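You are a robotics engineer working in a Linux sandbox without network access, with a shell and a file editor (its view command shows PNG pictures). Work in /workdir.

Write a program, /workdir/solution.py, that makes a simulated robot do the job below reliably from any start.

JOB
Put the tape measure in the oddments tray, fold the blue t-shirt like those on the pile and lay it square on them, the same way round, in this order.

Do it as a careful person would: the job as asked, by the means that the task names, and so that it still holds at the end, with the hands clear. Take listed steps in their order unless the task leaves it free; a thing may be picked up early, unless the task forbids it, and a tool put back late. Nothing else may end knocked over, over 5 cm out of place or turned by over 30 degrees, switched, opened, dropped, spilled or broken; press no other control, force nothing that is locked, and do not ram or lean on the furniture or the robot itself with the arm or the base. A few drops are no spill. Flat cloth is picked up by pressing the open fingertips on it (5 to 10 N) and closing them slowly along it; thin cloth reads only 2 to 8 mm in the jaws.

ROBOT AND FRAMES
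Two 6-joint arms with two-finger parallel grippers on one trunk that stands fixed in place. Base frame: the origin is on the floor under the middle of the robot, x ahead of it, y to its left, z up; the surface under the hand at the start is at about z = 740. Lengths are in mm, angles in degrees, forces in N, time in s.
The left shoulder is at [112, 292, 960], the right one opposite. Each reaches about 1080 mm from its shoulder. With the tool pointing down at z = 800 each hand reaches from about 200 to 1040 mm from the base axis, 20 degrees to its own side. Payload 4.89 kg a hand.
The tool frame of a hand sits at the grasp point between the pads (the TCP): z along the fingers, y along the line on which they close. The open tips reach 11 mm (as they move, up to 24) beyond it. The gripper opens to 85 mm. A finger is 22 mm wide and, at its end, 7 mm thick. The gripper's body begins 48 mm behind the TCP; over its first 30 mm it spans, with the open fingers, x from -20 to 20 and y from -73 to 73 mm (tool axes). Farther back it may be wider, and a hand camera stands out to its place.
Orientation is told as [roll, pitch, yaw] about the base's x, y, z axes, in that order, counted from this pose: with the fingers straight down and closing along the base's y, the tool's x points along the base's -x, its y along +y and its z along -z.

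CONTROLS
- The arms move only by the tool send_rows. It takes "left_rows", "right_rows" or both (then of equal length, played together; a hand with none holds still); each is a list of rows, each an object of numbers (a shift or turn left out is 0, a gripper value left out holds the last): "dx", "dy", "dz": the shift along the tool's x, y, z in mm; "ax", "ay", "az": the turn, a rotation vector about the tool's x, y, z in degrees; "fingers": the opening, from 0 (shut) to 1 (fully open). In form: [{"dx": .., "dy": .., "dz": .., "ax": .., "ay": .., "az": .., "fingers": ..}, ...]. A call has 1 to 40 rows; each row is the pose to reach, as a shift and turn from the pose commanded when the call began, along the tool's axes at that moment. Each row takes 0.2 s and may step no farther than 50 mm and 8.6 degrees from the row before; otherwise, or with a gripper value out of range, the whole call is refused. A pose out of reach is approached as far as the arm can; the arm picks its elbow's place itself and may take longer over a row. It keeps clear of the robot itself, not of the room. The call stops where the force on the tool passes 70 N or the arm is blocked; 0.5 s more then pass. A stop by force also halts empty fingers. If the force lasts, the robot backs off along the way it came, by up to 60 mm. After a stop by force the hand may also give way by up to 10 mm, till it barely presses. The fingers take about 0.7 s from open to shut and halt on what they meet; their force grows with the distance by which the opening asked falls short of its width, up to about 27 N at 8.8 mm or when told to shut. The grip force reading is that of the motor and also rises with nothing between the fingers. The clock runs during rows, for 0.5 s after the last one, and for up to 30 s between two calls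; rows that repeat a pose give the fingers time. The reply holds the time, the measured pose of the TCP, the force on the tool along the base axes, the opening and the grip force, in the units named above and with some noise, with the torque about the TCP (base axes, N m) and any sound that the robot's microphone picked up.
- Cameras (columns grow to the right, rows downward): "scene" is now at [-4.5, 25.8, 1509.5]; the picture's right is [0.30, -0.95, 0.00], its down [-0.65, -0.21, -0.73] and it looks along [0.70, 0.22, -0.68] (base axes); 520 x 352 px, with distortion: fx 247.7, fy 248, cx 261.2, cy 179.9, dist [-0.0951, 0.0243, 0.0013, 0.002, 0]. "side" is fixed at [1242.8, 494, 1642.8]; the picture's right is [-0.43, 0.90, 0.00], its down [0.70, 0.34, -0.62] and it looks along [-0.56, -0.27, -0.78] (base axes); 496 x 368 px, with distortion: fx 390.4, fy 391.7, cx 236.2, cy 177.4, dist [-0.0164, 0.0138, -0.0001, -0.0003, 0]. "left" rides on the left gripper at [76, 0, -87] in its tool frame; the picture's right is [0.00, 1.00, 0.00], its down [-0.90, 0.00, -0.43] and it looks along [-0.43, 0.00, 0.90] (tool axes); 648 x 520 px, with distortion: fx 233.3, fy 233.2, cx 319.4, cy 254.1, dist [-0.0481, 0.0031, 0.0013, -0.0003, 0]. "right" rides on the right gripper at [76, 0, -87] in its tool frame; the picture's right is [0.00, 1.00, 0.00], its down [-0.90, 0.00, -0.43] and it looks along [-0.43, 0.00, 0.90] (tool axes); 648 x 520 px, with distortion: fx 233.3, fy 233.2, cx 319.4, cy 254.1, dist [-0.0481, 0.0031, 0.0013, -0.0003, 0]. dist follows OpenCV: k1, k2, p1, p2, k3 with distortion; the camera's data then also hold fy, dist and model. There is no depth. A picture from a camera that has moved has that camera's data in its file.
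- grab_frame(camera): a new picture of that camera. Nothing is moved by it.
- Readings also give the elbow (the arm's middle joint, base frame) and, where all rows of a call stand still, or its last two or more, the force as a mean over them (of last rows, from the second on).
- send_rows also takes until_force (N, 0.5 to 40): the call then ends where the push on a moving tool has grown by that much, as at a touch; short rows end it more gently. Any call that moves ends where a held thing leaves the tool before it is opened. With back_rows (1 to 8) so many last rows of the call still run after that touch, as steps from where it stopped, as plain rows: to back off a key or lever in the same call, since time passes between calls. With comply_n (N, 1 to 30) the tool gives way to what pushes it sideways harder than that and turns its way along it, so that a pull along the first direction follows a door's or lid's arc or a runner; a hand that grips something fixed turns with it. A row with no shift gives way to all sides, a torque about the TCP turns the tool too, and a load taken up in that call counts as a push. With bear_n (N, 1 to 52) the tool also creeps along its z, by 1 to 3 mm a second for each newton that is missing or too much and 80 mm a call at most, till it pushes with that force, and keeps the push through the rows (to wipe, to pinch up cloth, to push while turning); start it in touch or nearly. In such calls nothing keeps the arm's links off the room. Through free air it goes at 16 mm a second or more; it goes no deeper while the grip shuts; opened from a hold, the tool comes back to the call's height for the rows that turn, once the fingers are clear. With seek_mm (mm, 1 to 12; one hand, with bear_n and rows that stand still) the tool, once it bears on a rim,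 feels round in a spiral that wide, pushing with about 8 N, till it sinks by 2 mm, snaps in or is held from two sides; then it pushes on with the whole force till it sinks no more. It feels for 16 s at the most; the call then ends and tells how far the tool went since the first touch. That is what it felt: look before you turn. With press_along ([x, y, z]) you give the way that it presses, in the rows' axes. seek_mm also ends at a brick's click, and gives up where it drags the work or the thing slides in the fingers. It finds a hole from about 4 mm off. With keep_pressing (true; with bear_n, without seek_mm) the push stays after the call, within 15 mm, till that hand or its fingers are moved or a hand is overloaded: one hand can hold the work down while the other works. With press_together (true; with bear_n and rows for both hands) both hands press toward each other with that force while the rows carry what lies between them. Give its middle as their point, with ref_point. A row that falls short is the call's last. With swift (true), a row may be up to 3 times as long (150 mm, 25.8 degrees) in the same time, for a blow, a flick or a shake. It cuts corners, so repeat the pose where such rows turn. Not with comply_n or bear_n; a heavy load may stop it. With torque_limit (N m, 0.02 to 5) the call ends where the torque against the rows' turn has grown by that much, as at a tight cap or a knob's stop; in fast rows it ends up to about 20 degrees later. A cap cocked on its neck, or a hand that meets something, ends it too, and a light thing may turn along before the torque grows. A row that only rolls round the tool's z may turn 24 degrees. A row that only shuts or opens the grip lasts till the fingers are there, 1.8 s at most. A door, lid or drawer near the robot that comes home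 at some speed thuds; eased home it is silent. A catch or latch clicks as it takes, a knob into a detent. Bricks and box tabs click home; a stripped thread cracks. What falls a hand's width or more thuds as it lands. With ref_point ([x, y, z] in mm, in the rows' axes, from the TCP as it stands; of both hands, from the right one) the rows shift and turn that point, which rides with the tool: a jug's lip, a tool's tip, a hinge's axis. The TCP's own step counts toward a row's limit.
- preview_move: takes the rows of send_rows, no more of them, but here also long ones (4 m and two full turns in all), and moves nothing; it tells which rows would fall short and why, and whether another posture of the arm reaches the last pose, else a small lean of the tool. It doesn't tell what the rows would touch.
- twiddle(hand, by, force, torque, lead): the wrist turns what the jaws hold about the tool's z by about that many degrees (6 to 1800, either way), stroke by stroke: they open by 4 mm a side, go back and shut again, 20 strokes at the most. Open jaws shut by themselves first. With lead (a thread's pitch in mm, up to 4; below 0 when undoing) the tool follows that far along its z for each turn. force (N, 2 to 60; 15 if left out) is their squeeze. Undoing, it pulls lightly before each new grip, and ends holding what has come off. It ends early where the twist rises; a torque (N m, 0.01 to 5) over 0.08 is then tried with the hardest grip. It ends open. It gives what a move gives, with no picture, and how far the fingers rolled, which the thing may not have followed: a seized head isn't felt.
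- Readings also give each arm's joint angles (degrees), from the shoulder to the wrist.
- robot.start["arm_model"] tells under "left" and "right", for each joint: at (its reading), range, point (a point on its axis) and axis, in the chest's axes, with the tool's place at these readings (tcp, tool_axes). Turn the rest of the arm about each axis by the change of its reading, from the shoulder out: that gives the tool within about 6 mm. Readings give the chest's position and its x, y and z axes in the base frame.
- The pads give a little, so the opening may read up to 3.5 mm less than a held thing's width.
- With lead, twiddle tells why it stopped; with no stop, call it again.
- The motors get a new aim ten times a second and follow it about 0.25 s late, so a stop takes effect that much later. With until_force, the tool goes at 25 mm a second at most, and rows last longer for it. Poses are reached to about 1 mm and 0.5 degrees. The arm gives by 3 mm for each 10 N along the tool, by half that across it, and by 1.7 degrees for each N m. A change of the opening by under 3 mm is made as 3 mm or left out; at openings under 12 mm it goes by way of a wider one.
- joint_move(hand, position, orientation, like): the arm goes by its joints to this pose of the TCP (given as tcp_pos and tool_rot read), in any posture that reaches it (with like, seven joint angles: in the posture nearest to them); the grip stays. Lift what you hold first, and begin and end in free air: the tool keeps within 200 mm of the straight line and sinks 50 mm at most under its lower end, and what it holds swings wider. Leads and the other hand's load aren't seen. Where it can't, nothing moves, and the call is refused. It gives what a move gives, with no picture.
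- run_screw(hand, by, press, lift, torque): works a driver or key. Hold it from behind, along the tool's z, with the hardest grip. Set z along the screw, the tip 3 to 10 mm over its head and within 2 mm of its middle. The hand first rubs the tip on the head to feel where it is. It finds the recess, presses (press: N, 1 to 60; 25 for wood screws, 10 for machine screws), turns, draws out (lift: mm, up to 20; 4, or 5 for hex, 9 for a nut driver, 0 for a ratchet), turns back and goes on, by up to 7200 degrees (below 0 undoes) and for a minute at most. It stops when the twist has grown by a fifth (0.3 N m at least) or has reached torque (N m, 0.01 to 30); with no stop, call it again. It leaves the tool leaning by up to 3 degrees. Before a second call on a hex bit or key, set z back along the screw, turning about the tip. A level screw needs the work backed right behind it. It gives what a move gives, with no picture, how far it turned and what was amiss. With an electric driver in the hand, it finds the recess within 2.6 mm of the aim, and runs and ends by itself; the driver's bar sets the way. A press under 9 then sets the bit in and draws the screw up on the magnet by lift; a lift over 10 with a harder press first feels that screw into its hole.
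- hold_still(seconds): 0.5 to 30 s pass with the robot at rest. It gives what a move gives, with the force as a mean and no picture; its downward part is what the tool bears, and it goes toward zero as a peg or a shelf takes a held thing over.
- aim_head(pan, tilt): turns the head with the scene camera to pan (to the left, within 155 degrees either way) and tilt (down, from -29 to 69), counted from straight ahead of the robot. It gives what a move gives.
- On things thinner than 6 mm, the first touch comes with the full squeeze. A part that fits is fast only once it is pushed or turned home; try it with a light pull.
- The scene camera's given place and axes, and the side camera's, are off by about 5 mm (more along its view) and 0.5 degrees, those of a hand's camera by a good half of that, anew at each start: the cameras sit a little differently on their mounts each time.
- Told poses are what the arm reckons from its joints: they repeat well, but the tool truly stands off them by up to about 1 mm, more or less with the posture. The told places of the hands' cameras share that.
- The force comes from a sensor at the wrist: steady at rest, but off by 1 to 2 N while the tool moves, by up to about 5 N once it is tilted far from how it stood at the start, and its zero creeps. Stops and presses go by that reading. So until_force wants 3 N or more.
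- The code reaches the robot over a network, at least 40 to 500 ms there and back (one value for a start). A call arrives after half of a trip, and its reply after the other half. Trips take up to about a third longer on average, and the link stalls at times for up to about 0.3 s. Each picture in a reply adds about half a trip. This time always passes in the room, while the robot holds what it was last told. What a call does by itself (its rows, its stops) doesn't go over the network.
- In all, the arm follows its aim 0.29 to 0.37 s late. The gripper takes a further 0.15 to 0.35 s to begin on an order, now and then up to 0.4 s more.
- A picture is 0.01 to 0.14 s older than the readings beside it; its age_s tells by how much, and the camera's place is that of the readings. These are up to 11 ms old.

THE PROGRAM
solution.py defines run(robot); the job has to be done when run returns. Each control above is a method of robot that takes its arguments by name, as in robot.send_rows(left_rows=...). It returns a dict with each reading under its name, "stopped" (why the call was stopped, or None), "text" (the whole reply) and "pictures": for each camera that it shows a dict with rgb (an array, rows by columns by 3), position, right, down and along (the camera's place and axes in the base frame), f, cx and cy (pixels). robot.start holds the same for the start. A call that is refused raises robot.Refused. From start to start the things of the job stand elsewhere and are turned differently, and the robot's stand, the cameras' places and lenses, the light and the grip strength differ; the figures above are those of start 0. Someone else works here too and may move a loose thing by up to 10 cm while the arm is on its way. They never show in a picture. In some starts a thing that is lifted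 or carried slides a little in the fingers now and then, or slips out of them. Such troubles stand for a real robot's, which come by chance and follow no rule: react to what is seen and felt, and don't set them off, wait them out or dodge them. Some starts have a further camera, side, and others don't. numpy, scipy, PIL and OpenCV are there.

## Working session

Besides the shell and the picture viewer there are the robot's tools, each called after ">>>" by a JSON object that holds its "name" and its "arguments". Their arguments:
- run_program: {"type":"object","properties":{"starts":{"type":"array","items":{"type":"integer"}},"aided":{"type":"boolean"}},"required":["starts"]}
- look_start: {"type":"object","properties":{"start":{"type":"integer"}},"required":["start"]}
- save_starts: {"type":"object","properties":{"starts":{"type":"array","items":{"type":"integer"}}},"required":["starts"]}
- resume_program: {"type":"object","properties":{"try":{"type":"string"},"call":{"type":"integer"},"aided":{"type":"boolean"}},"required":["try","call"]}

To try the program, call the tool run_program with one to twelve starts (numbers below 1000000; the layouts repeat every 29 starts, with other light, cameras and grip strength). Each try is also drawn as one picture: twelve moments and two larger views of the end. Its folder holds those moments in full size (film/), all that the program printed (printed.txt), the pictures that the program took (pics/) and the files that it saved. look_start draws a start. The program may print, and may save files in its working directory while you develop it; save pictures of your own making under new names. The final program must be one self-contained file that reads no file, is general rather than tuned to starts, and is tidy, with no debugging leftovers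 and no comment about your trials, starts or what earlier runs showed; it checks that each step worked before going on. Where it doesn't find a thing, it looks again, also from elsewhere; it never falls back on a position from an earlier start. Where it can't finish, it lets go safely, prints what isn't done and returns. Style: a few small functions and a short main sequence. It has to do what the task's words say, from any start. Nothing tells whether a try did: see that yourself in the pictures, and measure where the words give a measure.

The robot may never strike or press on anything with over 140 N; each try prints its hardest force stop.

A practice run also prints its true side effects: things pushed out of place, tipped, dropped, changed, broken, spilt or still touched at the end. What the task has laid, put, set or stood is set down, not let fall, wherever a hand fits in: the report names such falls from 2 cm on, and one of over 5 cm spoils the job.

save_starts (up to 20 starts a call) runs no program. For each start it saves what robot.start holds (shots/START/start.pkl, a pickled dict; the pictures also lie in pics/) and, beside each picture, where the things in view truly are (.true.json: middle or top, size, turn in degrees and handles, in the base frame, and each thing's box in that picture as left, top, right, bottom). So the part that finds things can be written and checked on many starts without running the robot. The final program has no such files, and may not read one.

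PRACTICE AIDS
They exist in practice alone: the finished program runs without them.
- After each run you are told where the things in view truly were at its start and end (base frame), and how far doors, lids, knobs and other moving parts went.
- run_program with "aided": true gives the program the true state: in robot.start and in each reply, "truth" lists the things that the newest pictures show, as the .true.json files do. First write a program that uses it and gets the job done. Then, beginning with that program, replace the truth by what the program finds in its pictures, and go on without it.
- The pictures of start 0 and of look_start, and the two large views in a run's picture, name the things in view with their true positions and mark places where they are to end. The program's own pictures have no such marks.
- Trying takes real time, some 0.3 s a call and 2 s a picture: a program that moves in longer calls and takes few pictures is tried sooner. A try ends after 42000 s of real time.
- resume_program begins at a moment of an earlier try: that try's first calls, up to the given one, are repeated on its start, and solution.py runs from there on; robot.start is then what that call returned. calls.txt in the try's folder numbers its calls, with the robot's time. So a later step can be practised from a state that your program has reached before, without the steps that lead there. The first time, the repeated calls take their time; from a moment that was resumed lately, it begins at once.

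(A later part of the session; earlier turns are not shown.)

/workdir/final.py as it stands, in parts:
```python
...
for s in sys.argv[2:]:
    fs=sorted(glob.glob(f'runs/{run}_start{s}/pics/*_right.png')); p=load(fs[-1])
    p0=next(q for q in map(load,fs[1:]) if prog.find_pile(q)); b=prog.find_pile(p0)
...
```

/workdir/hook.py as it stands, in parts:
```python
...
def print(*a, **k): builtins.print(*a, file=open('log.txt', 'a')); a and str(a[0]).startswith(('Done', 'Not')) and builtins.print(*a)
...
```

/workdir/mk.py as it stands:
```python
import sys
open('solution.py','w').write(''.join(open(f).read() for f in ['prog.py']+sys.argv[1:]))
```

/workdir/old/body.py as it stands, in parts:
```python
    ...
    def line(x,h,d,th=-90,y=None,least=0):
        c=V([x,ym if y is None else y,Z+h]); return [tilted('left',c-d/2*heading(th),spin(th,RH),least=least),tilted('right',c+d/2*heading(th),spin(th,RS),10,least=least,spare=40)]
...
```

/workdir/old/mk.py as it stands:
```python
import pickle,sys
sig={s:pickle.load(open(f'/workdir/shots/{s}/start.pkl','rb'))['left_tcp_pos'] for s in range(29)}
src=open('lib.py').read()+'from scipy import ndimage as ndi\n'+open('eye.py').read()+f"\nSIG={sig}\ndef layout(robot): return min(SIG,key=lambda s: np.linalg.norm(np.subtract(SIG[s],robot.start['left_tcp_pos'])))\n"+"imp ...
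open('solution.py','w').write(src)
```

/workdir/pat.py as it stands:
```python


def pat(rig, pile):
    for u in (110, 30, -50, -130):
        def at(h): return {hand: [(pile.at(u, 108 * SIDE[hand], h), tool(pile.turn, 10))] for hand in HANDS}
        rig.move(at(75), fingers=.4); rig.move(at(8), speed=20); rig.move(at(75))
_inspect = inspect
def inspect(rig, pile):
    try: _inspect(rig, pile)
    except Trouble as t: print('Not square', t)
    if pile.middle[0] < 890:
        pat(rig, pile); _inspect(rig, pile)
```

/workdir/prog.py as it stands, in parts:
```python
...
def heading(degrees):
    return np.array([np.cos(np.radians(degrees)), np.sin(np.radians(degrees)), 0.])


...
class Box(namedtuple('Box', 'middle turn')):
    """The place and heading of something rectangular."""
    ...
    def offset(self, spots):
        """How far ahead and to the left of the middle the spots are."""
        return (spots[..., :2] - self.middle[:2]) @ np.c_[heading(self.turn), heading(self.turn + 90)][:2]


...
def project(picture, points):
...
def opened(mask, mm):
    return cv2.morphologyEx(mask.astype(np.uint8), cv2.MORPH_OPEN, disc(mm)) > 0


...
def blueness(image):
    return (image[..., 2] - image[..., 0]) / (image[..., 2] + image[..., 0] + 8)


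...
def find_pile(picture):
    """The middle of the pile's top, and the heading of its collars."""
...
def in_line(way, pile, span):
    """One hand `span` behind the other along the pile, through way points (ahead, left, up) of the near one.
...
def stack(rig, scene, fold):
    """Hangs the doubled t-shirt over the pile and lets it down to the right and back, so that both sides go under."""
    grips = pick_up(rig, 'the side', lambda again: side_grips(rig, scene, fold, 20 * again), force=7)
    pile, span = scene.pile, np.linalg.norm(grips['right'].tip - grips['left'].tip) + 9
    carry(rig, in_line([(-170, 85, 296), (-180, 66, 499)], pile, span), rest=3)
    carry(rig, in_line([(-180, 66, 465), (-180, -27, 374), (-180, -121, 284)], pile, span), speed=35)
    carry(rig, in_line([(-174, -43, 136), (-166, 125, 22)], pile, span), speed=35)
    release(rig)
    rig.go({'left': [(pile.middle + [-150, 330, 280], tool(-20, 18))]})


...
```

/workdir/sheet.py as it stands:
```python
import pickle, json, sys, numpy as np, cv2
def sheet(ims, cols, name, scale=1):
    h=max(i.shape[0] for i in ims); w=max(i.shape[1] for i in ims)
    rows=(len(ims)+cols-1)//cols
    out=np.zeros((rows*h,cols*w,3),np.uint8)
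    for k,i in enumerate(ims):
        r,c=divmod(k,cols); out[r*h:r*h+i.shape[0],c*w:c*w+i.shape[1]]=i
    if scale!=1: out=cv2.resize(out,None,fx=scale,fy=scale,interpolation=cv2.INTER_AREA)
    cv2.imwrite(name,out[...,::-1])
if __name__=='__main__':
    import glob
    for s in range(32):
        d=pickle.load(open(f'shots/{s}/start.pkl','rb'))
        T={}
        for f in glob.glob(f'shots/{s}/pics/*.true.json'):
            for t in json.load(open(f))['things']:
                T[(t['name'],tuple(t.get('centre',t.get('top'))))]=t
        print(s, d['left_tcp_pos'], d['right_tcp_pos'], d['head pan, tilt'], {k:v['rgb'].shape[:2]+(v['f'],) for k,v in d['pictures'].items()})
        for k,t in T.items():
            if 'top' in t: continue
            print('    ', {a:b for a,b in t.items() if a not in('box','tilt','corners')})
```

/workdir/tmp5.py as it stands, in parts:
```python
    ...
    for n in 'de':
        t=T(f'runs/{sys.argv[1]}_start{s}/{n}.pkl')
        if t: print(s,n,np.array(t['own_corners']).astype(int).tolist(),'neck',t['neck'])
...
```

View /workdir/v/t.png

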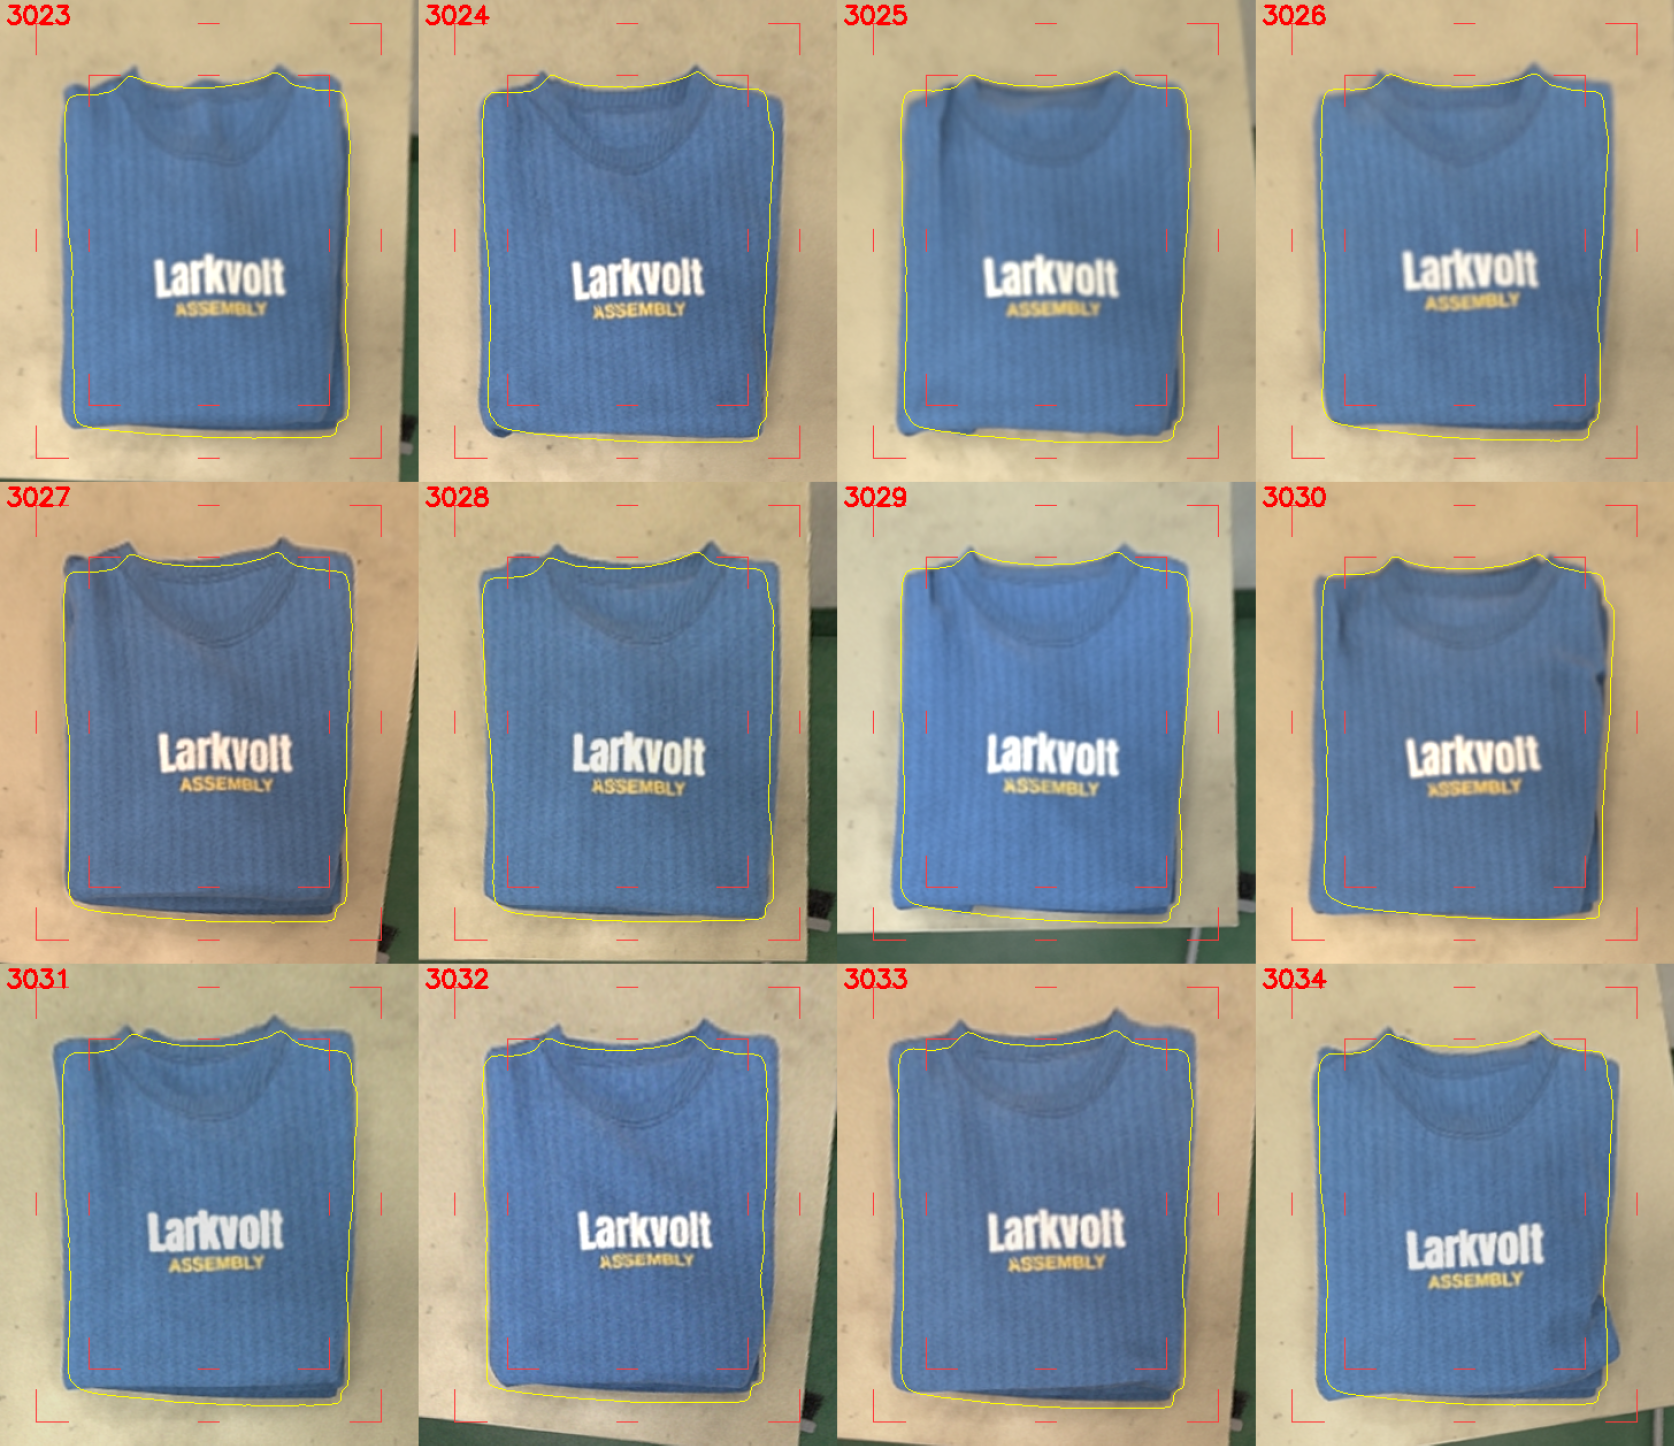

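```bash
cd /workdir; cat > close.py <<'E'
import sys,glob,json,numpy as np,cv2
from PIL import Image
from prog import *
from sheet import sheet
def load(f):
    p={k:np.array(v) if isinstance(v,list) else v for k,v in json.load(open(f[:-3]+'json')).items()}; p['rgb']=np.array(Image.open(f).convert('RGB')); return p
MM=.75; U,L=np.meshgrid(np.arange(215,-215,-MM),np.arange(180,-180,-MM),indexing='ij')
def view(p,b,z):
    P=b.middle*[1,1,0]+U[...,None]*heading(b.turn)+L[...,None]*heading(b.turn+90)+[0,0,z]
    return cv2.remap(p['rgb'],*project(p,P),cv2.INTER_CUBIC)
ims=[];obl=[]
for s in sys.argv[2:]:
    d=f'runs/{sys.argv[1]}_start{s}'; fs=sorted(glob.glob(d+'/pics/*_right.png')); b=next(x for x in (find_pile(load(f)) for f in fs[1:]) if x)
    raw=view(load(fs[-1]),b,792); c=np.median(raw[150:400,120:360,2]); im=(np.clip(raw/c*.72,0,1)**1.5*255).astype(np.uint8)
    for l in (-143,143): x=int((180-l)/MM); cv2.line(im,(x,0),(x,30),(255,0,0),1); cv2.line(im,(x,545),(x,575),(255,0,0),1)
    for u in (-186,186): y=int((215-u)/MM); cv2.line(im,(0,y),(30,y),(255,0,0),1); cv2.line(im,(450,y),(480,y),(255,0,0),1)
    cv2.putText(im,s,(60,18),0,.6,(255,0,0),2); ims.append(im)
    f=Image.open(sorted(glob.glob(d+'/film/*.png'))[-1]).convert('RGB'); p0=load(d+'/pics/000_scene.png'); print(s,f.size,p0['rgb'].shape)
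    a=np.array(f); h,w=a.shape[:2]; m=opened(blueness(a.astype(np.float32))>.15,12); m[:int(h*.4)]=0; m[:,:w//2]=0
    lab,n=ndi.label(m); sz=ndi.sum(m,lab,range(1,n+1)); ys,xs=np.nonzero(lab==sz.argmax()+1); cy,cx=int(ys.mean()),int(xs.mean()); r=int(w*.11)
    obl.append(cv2.resize(a[max(0,cy-r):cy+r,cx-r:cx+r],(480,480),interpolation=cv2.INTER_CUBIC))
sheet(ims+obl,len(ims),'v/t.png',1.0)
E
python3 close.py 025 3023 3025 3030 3034
```

```text
3023 (640, 400) (352, 520, 3)
3025 (640, 400) (352, 520, 3)
3030 (640, 400) (352, 520, 3)
3034 (640, 400) (352, 520, 3)
```

View /workdir/v/t.png

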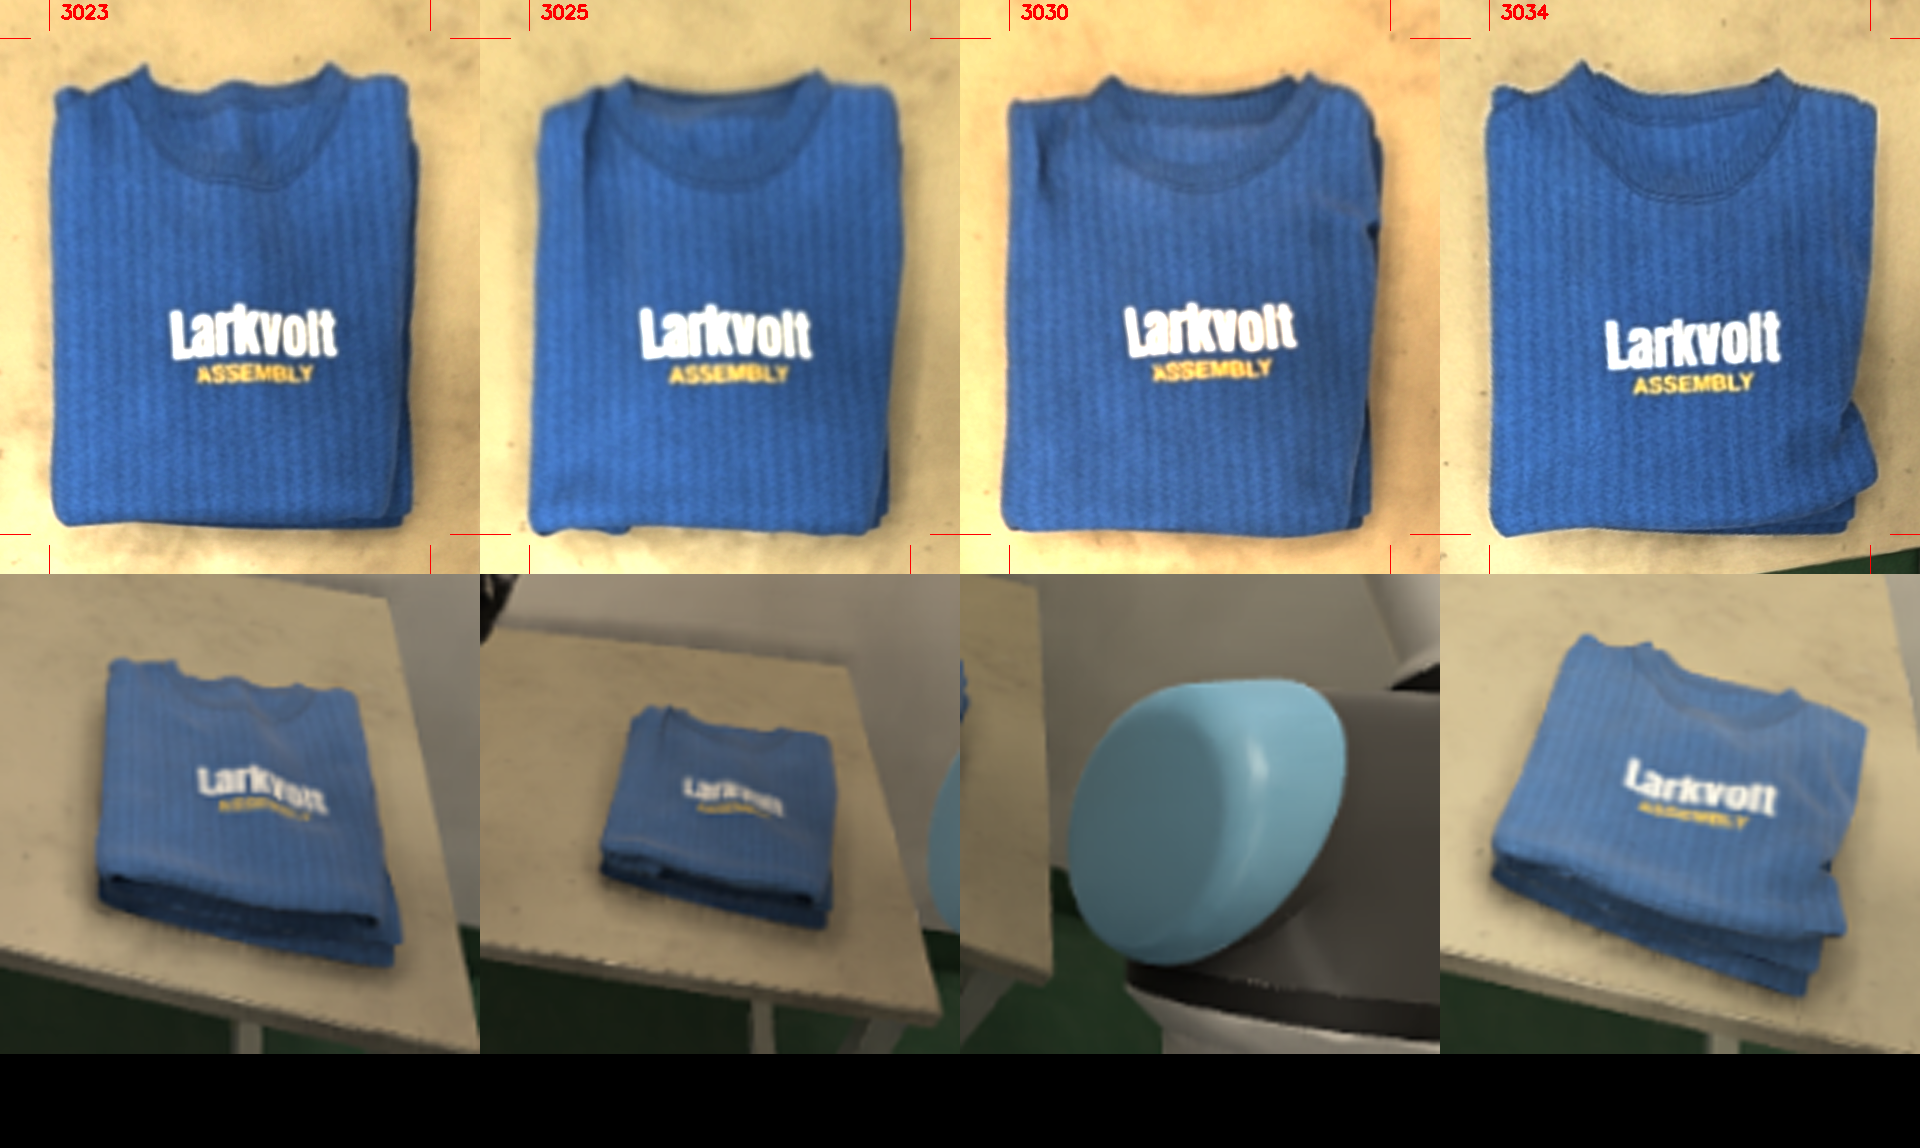

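```bash
cd /workdir; cat > pileerr.py <<'E'
import glob,json,pickle,numpy as np
from PIL import Image
from prog import *
PILES=pickle.load(open('piles.pkl','rb'))
def load(f):
    p={k:np.array(v) if isinstance(v,list) else v for k,v in json.load(open(f[:-3]+'json')).items()}; p['rgb']=np.array(Image.open(f).convert('RGB')); return p
rows=[]
for d in sorted(glob.glob('runs/019_*')+glob.glob('runs/02[02345]_*')):
    s=int(d.split('start')[1])
    if s%29 in (27,28): continue
    fs=sorted(glob.glob(d+'/pics/*_right.png')); b=next(x for x in (find_pile(load(f)) for f in fs[1:]) if x)
    c,y,_=PILES[s%29]; rows.append([c[0],c[1],y,*Box(np.array(c),y).offset(b.middle),b.turn-y])
A=np.array(rows); np.set_printoptions(precision=2,suppress=True); print(len(A),'mean',A.mean(0),'std',A.std(0))
X=np.c_[np.ones(len(A)),A[:,0]-870,A[:,1]+130,A[:,2]]
for k,n in ((3,'ahead'),(4,'left'),(5,'turn')):
    c,*_=np.linalg.lstsq(X,A[:,k],rcond=None); print(n,c.round(3),'resid',(A[:,k]-X@c).std().round(1))
# how far reach holds the packet back at the last way point
for s in range(29):
    c,y,_=PILES[s]; b=Box(np.r_[c[:2],779],y); w=in_line([(-180,-121,284),(-166,125,22)],b,300)
    back=[round(b.offset(t)[0]) for t,_ in w['left']]
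    if back!=[-180,-166]: print(s,c[:2],y,back)
E
python3 pileerr.py
```

```text
68 mean [ 867.8  -134.6     1.03   -0.54   -4.01   -0.1 ] std [35.76 39.28  6.22  6.68  3.86  0.58]
ahead [-0.55 -0.03  0.02  0.06] resid 6.5
left [-4.03 -0.03  0.01 -0.01] resid 3.6
turn [-0.09  0.01 -0.01 -0.03] resid 0.5
```

```bash
cd /workdir; cp prog.py old/prog025.py; python3 - <<'E'
s=open('prog.py').read()
def rep(a,b):
    global s
    assert s.count(a)==1,a
    s=s.replace(a,b)
rep("[(-170, 85, 296), (-180, 66, 499)]","[(-170, 85, 296), (-180, 64, 499)]")
rep("[(-180, 66, 465), (-180, -27, 374), (-180, -121, 284)]","[(-180, 64, 469), (-180, -29, 378), (-180, -123, 287)]")
rep("[(-174, -43, 136), (-166, 125, 22)]","[(-174, -44, 138), (-166, 126, 22)]")
open('prog.py','w').write(s)
E
diff old/prog025.py prog.py; python3 mk.py; cmp prog.py solution.py && echo same; timeout 500 python3 fake.py 0 9 20 27 | cut -c1-150
```

```text
645,647c645,647
<     carry(rig, in_line([(-170, 85, 296), (-180, 66, 499)], pile, span), rest=3)
<     carry(rig, in_line([(-180, 66, 465), (-180, -27, 374), (-180, -121, 284)], pile, span), speed=35)
<     carry(rig, in_line([(-174, -43, 136), (-166, 125, 22)], pile, span), speed=35)
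---
>     carry(rig, in_line([(-170, 85, 296), (-180, 64, 499)], pile, span), rest=3)
>     carry(rig, in_line([(-180, 64, 469), (-180, -29, 378), (-180, -123, 287)], pile, span), speed=35)
>     carry(rig, in_line([(-174, -44, 138), (-166, 126, 22)], pile, span), speed=35)
same
Done: the tape measure is in the tray and the t-shirt lies folded on the pile.
0 t 134 ['spread lean 0 0', 'double lean 0 0', 'stack lean 17 15']
  start 9 call 29 ['spread', 'carry', 'go'] clear (302, 'link', 'link') slack (2, 'right') low (905, 'upper') q7 33
Done: the tape measure is in the tray and the t-shirt lies folded on the pile.
9 t 152 ['spread lean 0 0', 'double lean 0 0', 'stack lean 17 22']
  start 20 call 19 ['spread', 'carry', 'go'] clear (302, 'link', 'link') slack (2, 'right') low (905, 'upper') q7 33
Done: the tape measure is in the tray and the t-shirt lies folded on the pile.
20 t 134 ['spread lean 0 0', 'double lean 0 0', 'stack lean 17 29']
  start 27 call 45 ['stack', 'carry', 'go'] clear (21, 'f2', 'w3') slack (12, 'right') low (858, 'cam') q7 47
  start 27 call 46 ['stack', 'carry', 'go'] clear (30, 'f2', 'w3') slack (10, 'left') low (905, 'upper') q7 46
  start 27 call 47 ['stack', 'carry', 'go'] clear (27, 'link', 'w2') slack (14, 'left') low (816, 'cam') q7 46
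  start 27 call 48 ['stack', 'release'] clear (27, 'link', 'w2') slack (14, 'right') low (816, 'cam') q7 34
  start 27 call 49 ['stack', 'release', 'go'] clear (27, 'link', 'w2') slack (16, 'right') low (826, 'cam') q7 34
  start 27 call 50 ['stack', 'go'] clear (31, 'link', 'w2') slack (141, 'left') low (905, 'upper') q7 32
Done: the tape measure is in the tray and the t-shirt lies folded on the pile.
27 t 153 ['spread lean 0 0', 'double lean 0 0', 'stack lean 17 27']
```

>>> {"name": "run_program", "arguments": {"starts": [3035,3036,3037,3038,3039,3040,3041,3042,3043,3044,3045,3046], "aided": false}}

```text
start 3035: the program ran to its end; ended at 162 s after 66 calls; force stops 0; side effects: none; picture: runs/026_start3035/film.png
truly, at the start (base frame, mm): tape measure middle [791.0, -56.0, 790.0], turned -145.0 degrees; oddments tray top [700.0, 740.0, 744.0], turned -90.0 degrees; blue works t-shirt middle [957.0, 347.0, 759.0], its own corners (two of the hem, then the upper outer ends) [[814.0, 601.0, 742.0], [880.0, 134.0, 742.0], [1070.0, 358.0, 775.0], [1074.0, 347.0, 769.0]], the middle of its top edge [738.0, 246.0, 757.0], 34% lying open; folded works t-shirt middle [830.0, -63.0, 769.0], turned -93.0 degrees; folded works t-shirt middle [835.0, -76.0, 749.0], turned -96.0 degrees
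truly, at the end (base frame, mm): tape measure middle [701.0, 745.0, 755.0], turned -66.0 degrees; oddments tray top [700.0, 740.0, 744.0], turned -90.0 degrees; blue works t-shirt middle [802.0, -75.0, 793.0], its own corners (two of the hem, then the upper outer ends) [[948.0, -48.0, 781.0], [903.0, -61.0, 781.0], [855.0, -65.0, 780.0], [858.0, -114.0, 799.0]], the middle of its top edge [992.0, -80.0, 781.0], 28% lying open; folded works t-shirt middle [830.0, -63.0, 769.0], turned -93.0 degrees; folded works t-shirt middle [835.0, -76.0, 749.0], turned -96.0 degrees
Done: the tape measure is in the tray and the t-shirt lies folded on the pile.

start 3036: the program ran to its end; ended at 164 s after 66 calls; force stops 0; side effects: none; picture: runs/026_start3036/film.png
truly, at the start (base frame, mm): tape measure middle [882.0, -158.0, 790.0], turned -129.0 degrees; oddments tray top [750.0, 640.0, 744.0], turned -90.0 degrees; blue works t-shirt middle [896.0, 221.0, 759.0], its own corners (two of the hem, then the upper outer ends) [[808.0, 499.0, 742.0], [776.0, 29.0, 742.0], [1008.0, 209.0, 775.0], [1010.0, 198.0, 769.0]], the middle of its top edge [660.0, 167.0, 757.0], 34% lying open; oddments tray middle [750.0, 640.0, 752.0], turned -90.0 degrees; folded works t-shirt middle [922.0, -154.0, 769.0], turned -77.0 degrees; folded works t-shirt middle [927.0, -156.0, 749.0], turned -80.0 degrees
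truly, at the end (base frame, mm): tape measure middle [752.0, 642.0, 755.0], turned -48.0 degrees; oddments tray top [750.0, 640.0, 744.0], turned -90.0 degrees; blue works t-shirt middle [901.0, -163.0, 790.0], its own corners (two of the hem, then the upper outer ends) [[1048.0, -62.0, 781.0], [1037.0, -151.0, 781.0], [954.0, -137.0, 780.0], [963.0, -196.0, 790.0]], the middle of its top edge [1077.0, -120.0, 781.0], 28% lying open; folded works t-shirt middle [922.0, -154.0, 769.0], turned -77.0 degrees; folded works t-shirt middle [927.0, -156.0, 749.0], turned -80.0 degrees
Done: the tape measure is in the tray and the t-shirt lies folded on the pile.

start 3037: the program ran to its end; ended at 161 s after 66 calls; force stops 0; side effects: none; picture: runs/026_start3037/film.png
truly, at the start (base frame, mm): tape measure middle [845.0, -134.0, 790.0], turned -144.0 degrees; oddments tray top [700.0, 640.0, 744.0], turned -90.0 degrees; blue works t-shirt middle [862.0, 255.0, 759.0], its own corners (two of the hem, then the upper outer ends) [[756.0, 527.0, 742.0], [756.0, 55.0, 742.0], [976.0, 250.0, 775.0], [978.0, 239.0, 769.0]], the middle of its top edge [631.0, 186.0, 757.0], 34% lying open; oddments tray middle [700.0, 640.0, 752.0], turned -90.0 degrees; folded works t-shirt middle [885.0, -141.0, 769.0], turned -93.0 degrees; folded works t-shirt middle [890.0, -152.0, 749.0], turned -95.0 degrees
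truly, at the end (base frame, mm): tape measure middle [703.0, 641.0, 755.0], turned -64.0 degrees; oddments tray top [700.0, 640.0, 744.0], turned -90.0 degrees; blue works t-shirt middle [870.0, -141.0, 790.0], its own corners (two of the hem, then the upper outer ends) [[1012.0, -118.0, 781.0], [1025.0, -184.0, 781.0], [915.0, -118.0, 780.0], [920.0, -159.0, 798.0]], the middle of its top edge [1042.0, -155.0, 782.0], 29% lying open; folded works t-shirt middle [885.0, -141.0, 769.0], turned -93.0 degrees; folded works t-shirt middle [890.0, -152.0, 749.0], turned -95.0 degrees
Done: the tape measure is in the tray and the t-shirt lies folded on the pile.

start 3038: the program ran to its end; ended at 231 s after 88 calls; force stops 0; side effects: none; picture: runs/026_start3038/film.png
truly, at the start (base frame, mm): tape measure middle [862.0, -181.0, 790.0], turned -129.0 degrees; oddments tray top [750.0, 640.0, 744.0], turned -90.0 degrees; blue works t-shirt middle [951.0, 287.0, 759.0], its own corners (two of the hem, then the upper outer ends) [[836.0, 555.0, 742.0], [851.0, 84.0, 742.0], [1064.0, 286.0, 775.0], [1067.0, 275.0, 769.0]], the middle of its top edge [721.0, 210.0, 757.0], 34% lying open; oddments tray middle [750.0, 640.0, 752.0], turned -90.0 degrees
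truly, at the end (base frame, mm): tape measure middle [752.0, 647.0, 755.0], turned -48.0 degrees; oddments tray top [750.0, 640.0, 744.0], turned -90.0 degrees; blue works t-shirt middle [891.0, -184.0, 790.0], its own corners (two of the hem, then the upper outer ends) [[1028.0, -86.0, 781.0], [1047.0, -183.0, 781.0], [963.0, -118.0, 784.0], [926.0, -222.0, 788.0]], the middle of its top edge [1061.0, -128.0, 781.0], 29% lying open; folded works t-shirt middle [902.0, -177.0, 769.0], turned -78.0 degrees; folded works t-shirt middle [907.0, -179.0, 749.0], turned -80.0 degrees
Done: the tape measure is in the tray and the t-shirt lies folded on the pile.

start 3039: the program ran to its end; ended at 189 s after 66 calls; force stops 0; side effects: none; picture: runs/026_start3039/film.png
truly, at the start (base frame, mm): tape measure middle [761.0, -100.0, 790.0], turned -141.0 degrees; oddments tray top [700.0, 690.0, 744.0], turned -90.0 degrees; blue works t-shirt middle [928.0, 293.0, 759.0], its own corners (two of the hem, then the upper outer ends) [[852.0, 574.0, 742.0], [801.0, 106.0, 742.0], [1040.0, 276.0, 775.0], [1042.0, 265.0, 769.0]], the middle of its top edge [690.0, 249.0, 757.0], 34% lying open; folded works t-shirt middle [801.0, -105.0, 769.0], turned -90.0 degrees; folded works t-shirt middle [807.0, -114.0, 749.0], turned -93.0 degrees; oddments tray middle [700.0, 690.0, 752.0], turned -90.0 degrees
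truly, at the end (base frame, mm): tape measure middle [697.0, 696.0, 755.0], turned -60.0 degrees; oddments tray top [700.0, 690.0, 744.0], turned -90.0 degrees; blue works t-shirt middle [791.0, -108.0, 790.0], its own corners (two of the hem, then the upper outer ends) [[941.0, -52.0, 781.0], [953.0, -150.0, 781.0], [871.0, -86.0, 780.0], [806.0, -141.0, 788.0]], the middle of its top edge [966.0, -97.0, 781.0], 29% lying open; folded works t-shirt middle [801.0, -105.0, 769.0], turned -90.0 degrees; folded works t-shirt middle [807.0, -114.0, 749.0], turned -93.0 degrees
Done: the tape measure is in the tray and the t-shirt lies folded on the pile.

start 3040: the program ran to its end; ended at 168 s after 66 calls; force stops 0; side effects: none; picture: runs/026_start3040/film.png
truly, at the start (base frame, mm): tape measure middle [873.0, -100.0, 790.0], turned -143.0 degrees; oddments tray top [700.0, 690.0, 744.0], turned -90.0 degrees; blue works t-shirt middle [868.0, 315.0, 759.0], its own corners (two of the hem, then the upper outer ends) [[788.0, 596.0, 742.0], [743.0, 127.0, 742.0], [980.0, 300.0, 775.0], [982.0, 289.0, 769.0]], the middle of its top edge [630.0, 268.0, 757.0], 35% lying open; oddments tray middle [700.0, 690.0, 752.0], turned -90.0 degrees
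truly, at the end (base frame, mm): tape measure middle [701.0, 692.0, 755.0], turned -66.0 degrees; oddments tray top [700.0, 690.0, 744.0], turned -90.0 degrees; blue works t-shirt middle [891.0, -108.0, 789.0], its own corners (two of the hem, then the upper outer ends) [[1062.0, -34.0, 781.0], [1034.0, -124.0, 780.0], [944.0, -83.0, 780.0], [938.0, -152.0, 789.0]], the middle of its top edge [1068.0, -110.0, 781.0], 29% lying open; folded works t-shirt middle [912.0, -106.0, 769.0], turned -92.0 degrees; folded works t-shirt middle [918.0, -117.0, 749.0], turned -94.0 degrees
Done: the tape measure is in the tray and the t-shirt lies folded on the pile.

start 3041: the program ran to its end; ended at 166 s after 64 calls; force stops 0; side effects: none; picture: runs/026_start3041/film.png
truly, at the start (base frame, mm): tape measure middle [775.0, -91.0, 790.0], turned -140.0 degrees; oddments tray top [700.0, 740.0, 744.0], turned -90.0 degrees; blue works t-shirt middle [890.0, 346.0, 759.0], its own corners (two of the hem, then the upper outer ends) [[767.0, 611.0, 742.0], [795.0, 141.0, 742.0], [1003.0, 348.0, 775.0], [1006.0, 337.0, 769.0]], the middle of its top edge [662.0, 263.0, 757.0], 34% lying open; folded works t-shirt middle [815.0, -95.0, 769.0], turned -89.0 degrees; folded works t-shirt middle [821.0, -102.0, 749.0], turned -91.0 degrees; oddments tray middle [700.0, 740.0, 752.0], turned -90.0 degrees
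truly, at the end (base frame, mm): tape measure middle [699.0, 745.0, 755.0], turned -58.0 degrees; oddments tray top [700.0, 740.0, 744.0], turned -90.0 degrees; blue works t-shirt middle [800.0, -96.0, 791.0], its own corners (two of the hem, then the upper outer ends) [[947.0, -41.0, 781.0], [948.0, -128.0, 780.0], [874.0, -61.0, 780.0], [832.0, -138.0, 792.0]], the middle of its top edge [978.0, -85.0, 781.0], 28% lying open; folded works t-shirt middle [815.0, -95.0, 769.0], turned -89.0 degrees; folded works t-shirt middle [821.0, -102.0, 749.0], turned -91.0 degrees
Done: the tape measure is in the tray and the t-shirt lies folded on the pile.

start 3042: the program ran to its end; ended at 168 s after 68 calls; force stops 0; side effects: none; picture: runs/026_start3042/film.png
truly, at the start (base frame, mm): tape measure middle [787.0, -113.0, 790.0], turned -148.0 degrees; oddments tray top [700.0, 690.0, 744.0], turned -90.0 degrees; blue works t-shirt middle [924.0, 286.0, 759.0], its own corners (two of the hem, then the upper outer ends) [[834.0, 563.0, 742.0], [806.0, 93.0, 742.0], [1037.0, 274.0, 775.0], [1039.0, 263.0, 769.0]], the middle of its top edge [689.0, 230.0, 757.0], 34% lying open; folded works t-shirt middle [826.0, -123.0, 769.0], turned -97.0 degrees; folded works t-shirt middle [830.0, -135.0, 749.0], turned -99.0 degrees
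truly, at the end (base frame, mm): tape measure middle [700.0, 695.0, 755.0], turned -67.0 degrees; oddments tray top [700.0, 690.0, 744.0], turned -90.0 degrees; blue works t-shirt middle [809.0, -123.0, 790.0], its own corners (two of the hem, then the upper outer ends) [[983.0, -74.0, 781.0], [954.0, -174.0, 781.0], [869.0, -100.0, 780.0], [841.0, -161.0, 790.0]], the middle of its top edge [977.0, -148.0, 784.0], 28% lying open; folded works t-shirt middle [826.0, -123.0, 769.0], turned -97.0 degrees; folded works t-shirt middle [830.0, -135.0, 749.0], turned -99.0 degrees
Done: the tape measure is in the tray and the t-shirt lies folded on the pile.

start 3043: the program ran to its end; ended at 204 s after 79 calls; force stops 0; side effects: none; picture: runs/026_start3043/film.png
truly, at the start (base frame, mm): tape measure middle [912.0, -169.0, 790.0], turned -123.0 degrees; oddments tray top [750.0, 640.0, 744.0], turned -90.0 degrees; blue works t-shirt middle [898.0, 213.0, 759.0], its own corners (two of the hem, then the upper outer ends) [[790.0, 484.0, 742.0], [792.0, 13.0, 742.0], [1011.0, 209.0, 775.0], [1014.0, 198.0, 769.0]], the middle of its top edge [666.0, 143.0, 757.0], 34% lying open
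truly, at the end (base frame, mm): tape measure middle [751.0, 645.0, 755.0], turned -42.0 degrees; oddments tray top [750.0, 640.0, 744.0], turned -90.0 degrees; blue works t-shirt middle [942.0, -171.0, 790.0], its own corners (two of the hem, then the upper outer ends) [[1075.0, -66.0, 781.0], [1093.0, -139.0, 781.0], [993.0, -133.0, 780.0], [980.0, -188.0, 789.0]], the middle of its top edge [1107.0, -112.0, 781.0], 28% lying open; folded works t-shirt middle [951.0, -161.0, 769.0], turned -71.0 degrees; folded works t-shirt middle [955.0, -169.0, 749.0], turned -74.0 degrees
Done: the tape measure is in the tray and the t-shirt lies folded on the pile.

start 3044: the program ran to its end; ended at 164 s after 66 calls; force stops 0; side effects: none; picture: runs/026_start3044/film.png
truly, at the start (base frame, mm): tape measure middle [855.0, -144.0, 790.0], turned -140.0 degrees; oddments tray top [700.0, 690.0, 744.0], turned -90.0 degrees; blue works t-shirt middle [861.0, 310.0, 759.0], its own corners (two of the hem, then the upper outer ends) [[777.0, 589.0, 742.0], [739.0, 120.0, 742.0], [974.0, 296.0, 775.0], [975.0, 285.0, 769.0]], the middle of its top edge [624.0, 259.0, 757.0], 34% lying open; oddments tray middle [700.0, 690.0, 752.0], turned -90.0 degrees
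truly, at the end (base frame, mm): tape measure middle [698.0, 695.0, 755.0], turned -59.0 degrees; oddments tray top [700.0, 690.0, 744.0], turned -90.0 degrees; blue works t-shirt middle [884.0, -151.0, 791.0], its own corners (two of the hem, then the upper outer ends) [[1047.0, -90.0, 781.0], [1041.0, -181.0, 781.0], [938.0, -141.0, 780.0], [922.0, -193.0, 790.0]], the middle of its top edge [1054.0, -147.0, 783.0], 27% lying open; folded works t-shirt middle [895.0, -148.0, 769.0], turned -89.0 degrees; folded works t-shirt middle [901.0, -155.0, 749.0], turned -91.0 degrees
Done: the tape measure is in the tray and the t-shirt lies folded on the pile.

start 3045: the program ran to its end; ended at 159 s after 66 calls; force stops 0; side effects: none; picture: runs/026_start3045/film.png
truly, at the start (base frame, mm): tape measure middle [867.0, -169.0, 790.0], turned -124.0 degrees; oddments tray top [700.0, 640.0, 744.0], turned -90.0 degrees; blue works t-shirt middle [940.0, 234.0, 759.0], its own corners (two of the hem, then the upper outer ends) [[830.0, 503.0, 742.0], [837.0, 32.0, 742.0], [1053.0, 230.0, 775.0], [1056.0, 219.0, 769.0]], the middle of its top edge [709.0, 161.0, 757.0], 34% lying open; oddments tray middle [700.0, 640.0, 752.0], turned -90.0 degrees
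truly, at the end (base frame, mm): tape measure middle [704.0, 638.0, 755.0], turned -44.0 degrees; oddments tray top [700.0, 640.0, 744.0], turned -90.0 degrees; blue works t-shirt middle [900.0, -164.0, 790.0], its own corners (two of the hem, then the upper outer ends) [[1023.0, -69.0, 781.0], [1083.0, -186.0, 781.0], [961.0, -113.0, 780.0], [925.0, -176.0, 792.0]], the middle of its top edge [1066.0, -105.0, 781.0], 29% lying open; folded works t-shirt middle [907.0, -162.0, 769.0], turned -72.0 degrees; folded works t-shirt middle [911.0, -169.0, 749.0], turned -75.0 degrees
Done: the tape measure is in the tray and the t-shirt lies folded on the pile.

start 3046: the program ran to its end; ended at 201 s after 77 calls; force stops 0; side effects: none; picture: runs/026_start3046/film.png
truly, at the start (base frame, mm): tape measure middle [812.0, -167.0, 790.0], turned -136.0 degrees; oddments tray top [700.0, 640.0, 744.0], turned -90.0 degrees; blue works t-shirt middle [902.0, 288.0, 759.0], its own corners (two of the hem, then the upper outer ends) [[778.0, 552.0, 742.0], [809.0, 82.0, 742.0], [1015.0, 291.0, 775.0], [1019.0, 280.0, 769.0]], the middle of its top edge [675.0, 203.0, 757.0], 34% lying open; oddments tray middle [700.0, 640.0, 752.0], turned -90.0 degrees; folded works t-shirt middle [852.0, -169.0, 769.0], turned -85.0 degrees; folded works t-shirt middle [857.0, -172.0, 749.0], turned -88.0 degrees
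truly, at the end (base frame, mm): tape measure middle [701.0, 642.0, 755.0], turned -45.0 degrees; oddments tray top [700.0, 640.0, 744.0], turned -90.0 degrees; blue works t-shirt middle [837.0, -179.0, 790.0], its own corners (two of the hem, then the upper outer ends) [[1001.0, -97.0, 781.0], [990.0, -197.0, 781.0], [897.0, -132.0, 781.0], [882.0, -202.0, 790.0]], the middle of its top edge [1007.0, -151.0, 783.0], 28% lying open; folded works t-shirt middle [852.0, -169.0, 769.0], turned -85.0 degrees; folded works t-shirt middle [857.0, -172.0, 749.0], turned -88.0 degrees
Done: the tape measure is in the tray and the t-shirt lies folded on the pile.
```

```bash
cd /workdir; cmp prog.py solution.py && cmp solution.py runs/026_start3046/solution.py && echo same; S=$(seq 3035 3046); python3 final.py 026 $S; python3 widths.py 026; for s in $S; do echo $s $(awk '{printf "%s", substr($4,1,1)}' runs/026_start$s/calls.txt); done
```

```text
same
3035 left(near,mid,far)   -6   -2   -3 | right   -2   -6    2 | far end(l,neck,r)    5    4   13 | width +0
3036 left(near,mid,far)    0    1    3 | right   -6   -6   -5 | far end(l,neck,r)   12    1    6 | width +8
3037 left(near,mid,far)   10    3    4 | right   -9  -12   -8 | far end(l,neck,r)    7   -1   13 | width +16
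3038 left(near,mid,far)    4    1    4 | right    0   -9   -8 | far end(l,neck,r)    7    9   17 | width +14
3039 left(near,mid,far)   14    3    2 | right   -2   -7   -7 | far end(l,neck,r)    7    4   16 | width +18
3040 left(near,mid,far)    1    4    3 | right   -6   -4    1 | far end(l,neck,r)    3   -2    7 | width +3
3041 left(near,mid,far)   13    4    6 | right    6   -3   -4 | far end(l,neck,r)    8    3   10 | width +9
3042 left(near,mid,far)    9    2    5 | right   -3   -7   -7 | far end(l,neck,r)    3   -6    0 | width +12
3043 left(near,mid,far)   -2   -2    0 | right    0   -6   -5 | far end(l,neck,r)   10    3    7 | width +6
3044 left(near,mid,far)    8    2   -4 | right    6   -6   -4 | far end(l,neck,r)    8    1   12 | width +2
3045 left(near,mid,far)    3    4    8 | right   -1   -5   -6 | far end(l,neck,r)   10    8   24 | width +17
3046 left(near,mid,far)   -2   -3    0 | right   -3  -15  -16 | far end(l,neck,r)    3   -2    7 | width +15
mean [ 5.  2.  3. -2. -8. -6.  8.  2. 11. 10.]
std [7. 3. 4. 5. 3. 5. 3. 5. 6. 6.]
026_start3035  pile  -3.6  822 | mark dy    8 turn   1.5 far-grip  136 edge  220 | print  -35   -8   0.6 | L  129  134  135 R -137 -145 -140 | w 281 pile 281 len 364
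026_start3036  pile  13.1  918 | mark dy    8 turn   6.6 far-grip  146 edge  226 | print  -30    0   0.7 | L  139  140  144 R -136 -137 -140 | w 284 pile 274 len 351
026_start3037  pile  -2.7  885 | mark dy   16 turn  -2.9 far-grip  128 edge  228 | print  -38   -6  -0.6 | L  145  141  144 R -142 -148 -147 | w 294 pile 279 len 351
026_start3038  pile  12.7  900 | mark dy    2 turn   4.4 far-grip  142 edge  229 | print  -27   -6   3.8 | L  142  139  145 R -130 -141 -142 | w 289 pile 274 len 364
026_start3039  pile   0.0  804 | mark dy   13 turn   2.5 far-grip  138 edge  217 | print  -29   -9   3.5 | L  151  141  141 R -132 -143 -148 | w 299 pile 280 len 361
026_start3040  pile  -0.8  906 | mark dy   11 turn   1.9 far-grip  137 edge  222 | print  -34   -7  -0.5 | L  139  142  143 R -138 -141 -138 | w 284 pile 280 len 352
026_start3041  pile   0.0  814 | mark dy   15 turn   2.9 far-grip  139 edge  217 | print  -31   -4   1.1 | L  142  140  146 R -132 -142 -144 | w 290 pile 281 len 360
026_start3042  pile  -7.1  824 | mark dy    7 turn   1.0 far-grip  135 edge  226 | print  -37  -12   0.2 | L  143  139  145 R -137 -144 -147 | w 292 pile 280 len 345
026_start3043  pile  18.4  955 | mark dy   10 turn   5.0 far-grip  143 edge  229 | print  -26   -9  -0.0 | L  137  137  141 R -130 -137 -139 | w 281 pile 275 len 358
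026_start3044  pile   0.0  894 | mark dy    5 turn   0.0 far-grip  134 edge  230 | print  -30   -3  -1.2 | L  138  137  136 R -130 -141 -141 | w 279 pile 277 len 347
026_start3045  pile  18.4  909 | mark dy    8 turn   5.9 far-grip  145 edge  221 | print  -25   -6   2.6 | L  143  143  149 R -130 -137 -140 | w 291 pile 275 len 358
026_start3046  pile   4.1  851 | mark dy    7 turn   2.1 far-grip  138 edge  226 | print  -35  -10   3.0 | L  131  134  140 R -138 -149 -151 | w 291 pile 276 len 349
[   4.4  873.9    9.7    2.6  139.1  224.5  -32.    -7.     1.1  139.9  138.9  142.4 -134.3 -142.1 -143.1  287.9  277.7  355. ]
[ 8.5 46.8  3.8  2.5  5.   4.4  4.   3.3  1.6  5.7  2.8  3.9  4.   3.8  4.   5.8  2.7  6.3]
3035 sggssgssssgsssssggsggsssssssssssgssssssssssggssssssssssssssssssssg
3036 sggssgssssgsssssggsggsssssssssssgssssssssssggssssssssssssssssssssg
3037 sggssgssssgsssssggsggsssssssssssgssssssssssggssssssssssssssssssssg
3038 sggssgssssssggsgsssssssssggssgssssgsssssggsggsssssssssgssssssssssggssssssssssssssssssssg
3039 sggssgssssgsssssggsggsssssssssssgssssssssssggssssssssssssssssssssg
3040 sggssgssssgsssssggsggsssssssssssgssssssssssggssssssssssssssssssssg
3041 sggssgssssgsssssggsggsssssssssssgssssssssggssssssssssssssssssssg
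3042 sggssgssssgsssssggsggsssssssssssgssssssssssggssssssssssssssssssssssg
3043 sggsgsssssssssggssgssssgsssssggsggsssssssssgssssssssssggssssssssssssssssssssssg
3044 sggssgssssgsssssggsggsssssssssgssssssssssggssssssssssssssssssssssg
3045 sggssgssssgsssssggsggsssssssssgssssssssggssssssssssssssssssssssssg
3046 sggssgssssssggssgssssgsssssggsggsssssssssgssssssssssggssssssssssssssssssssssg
```

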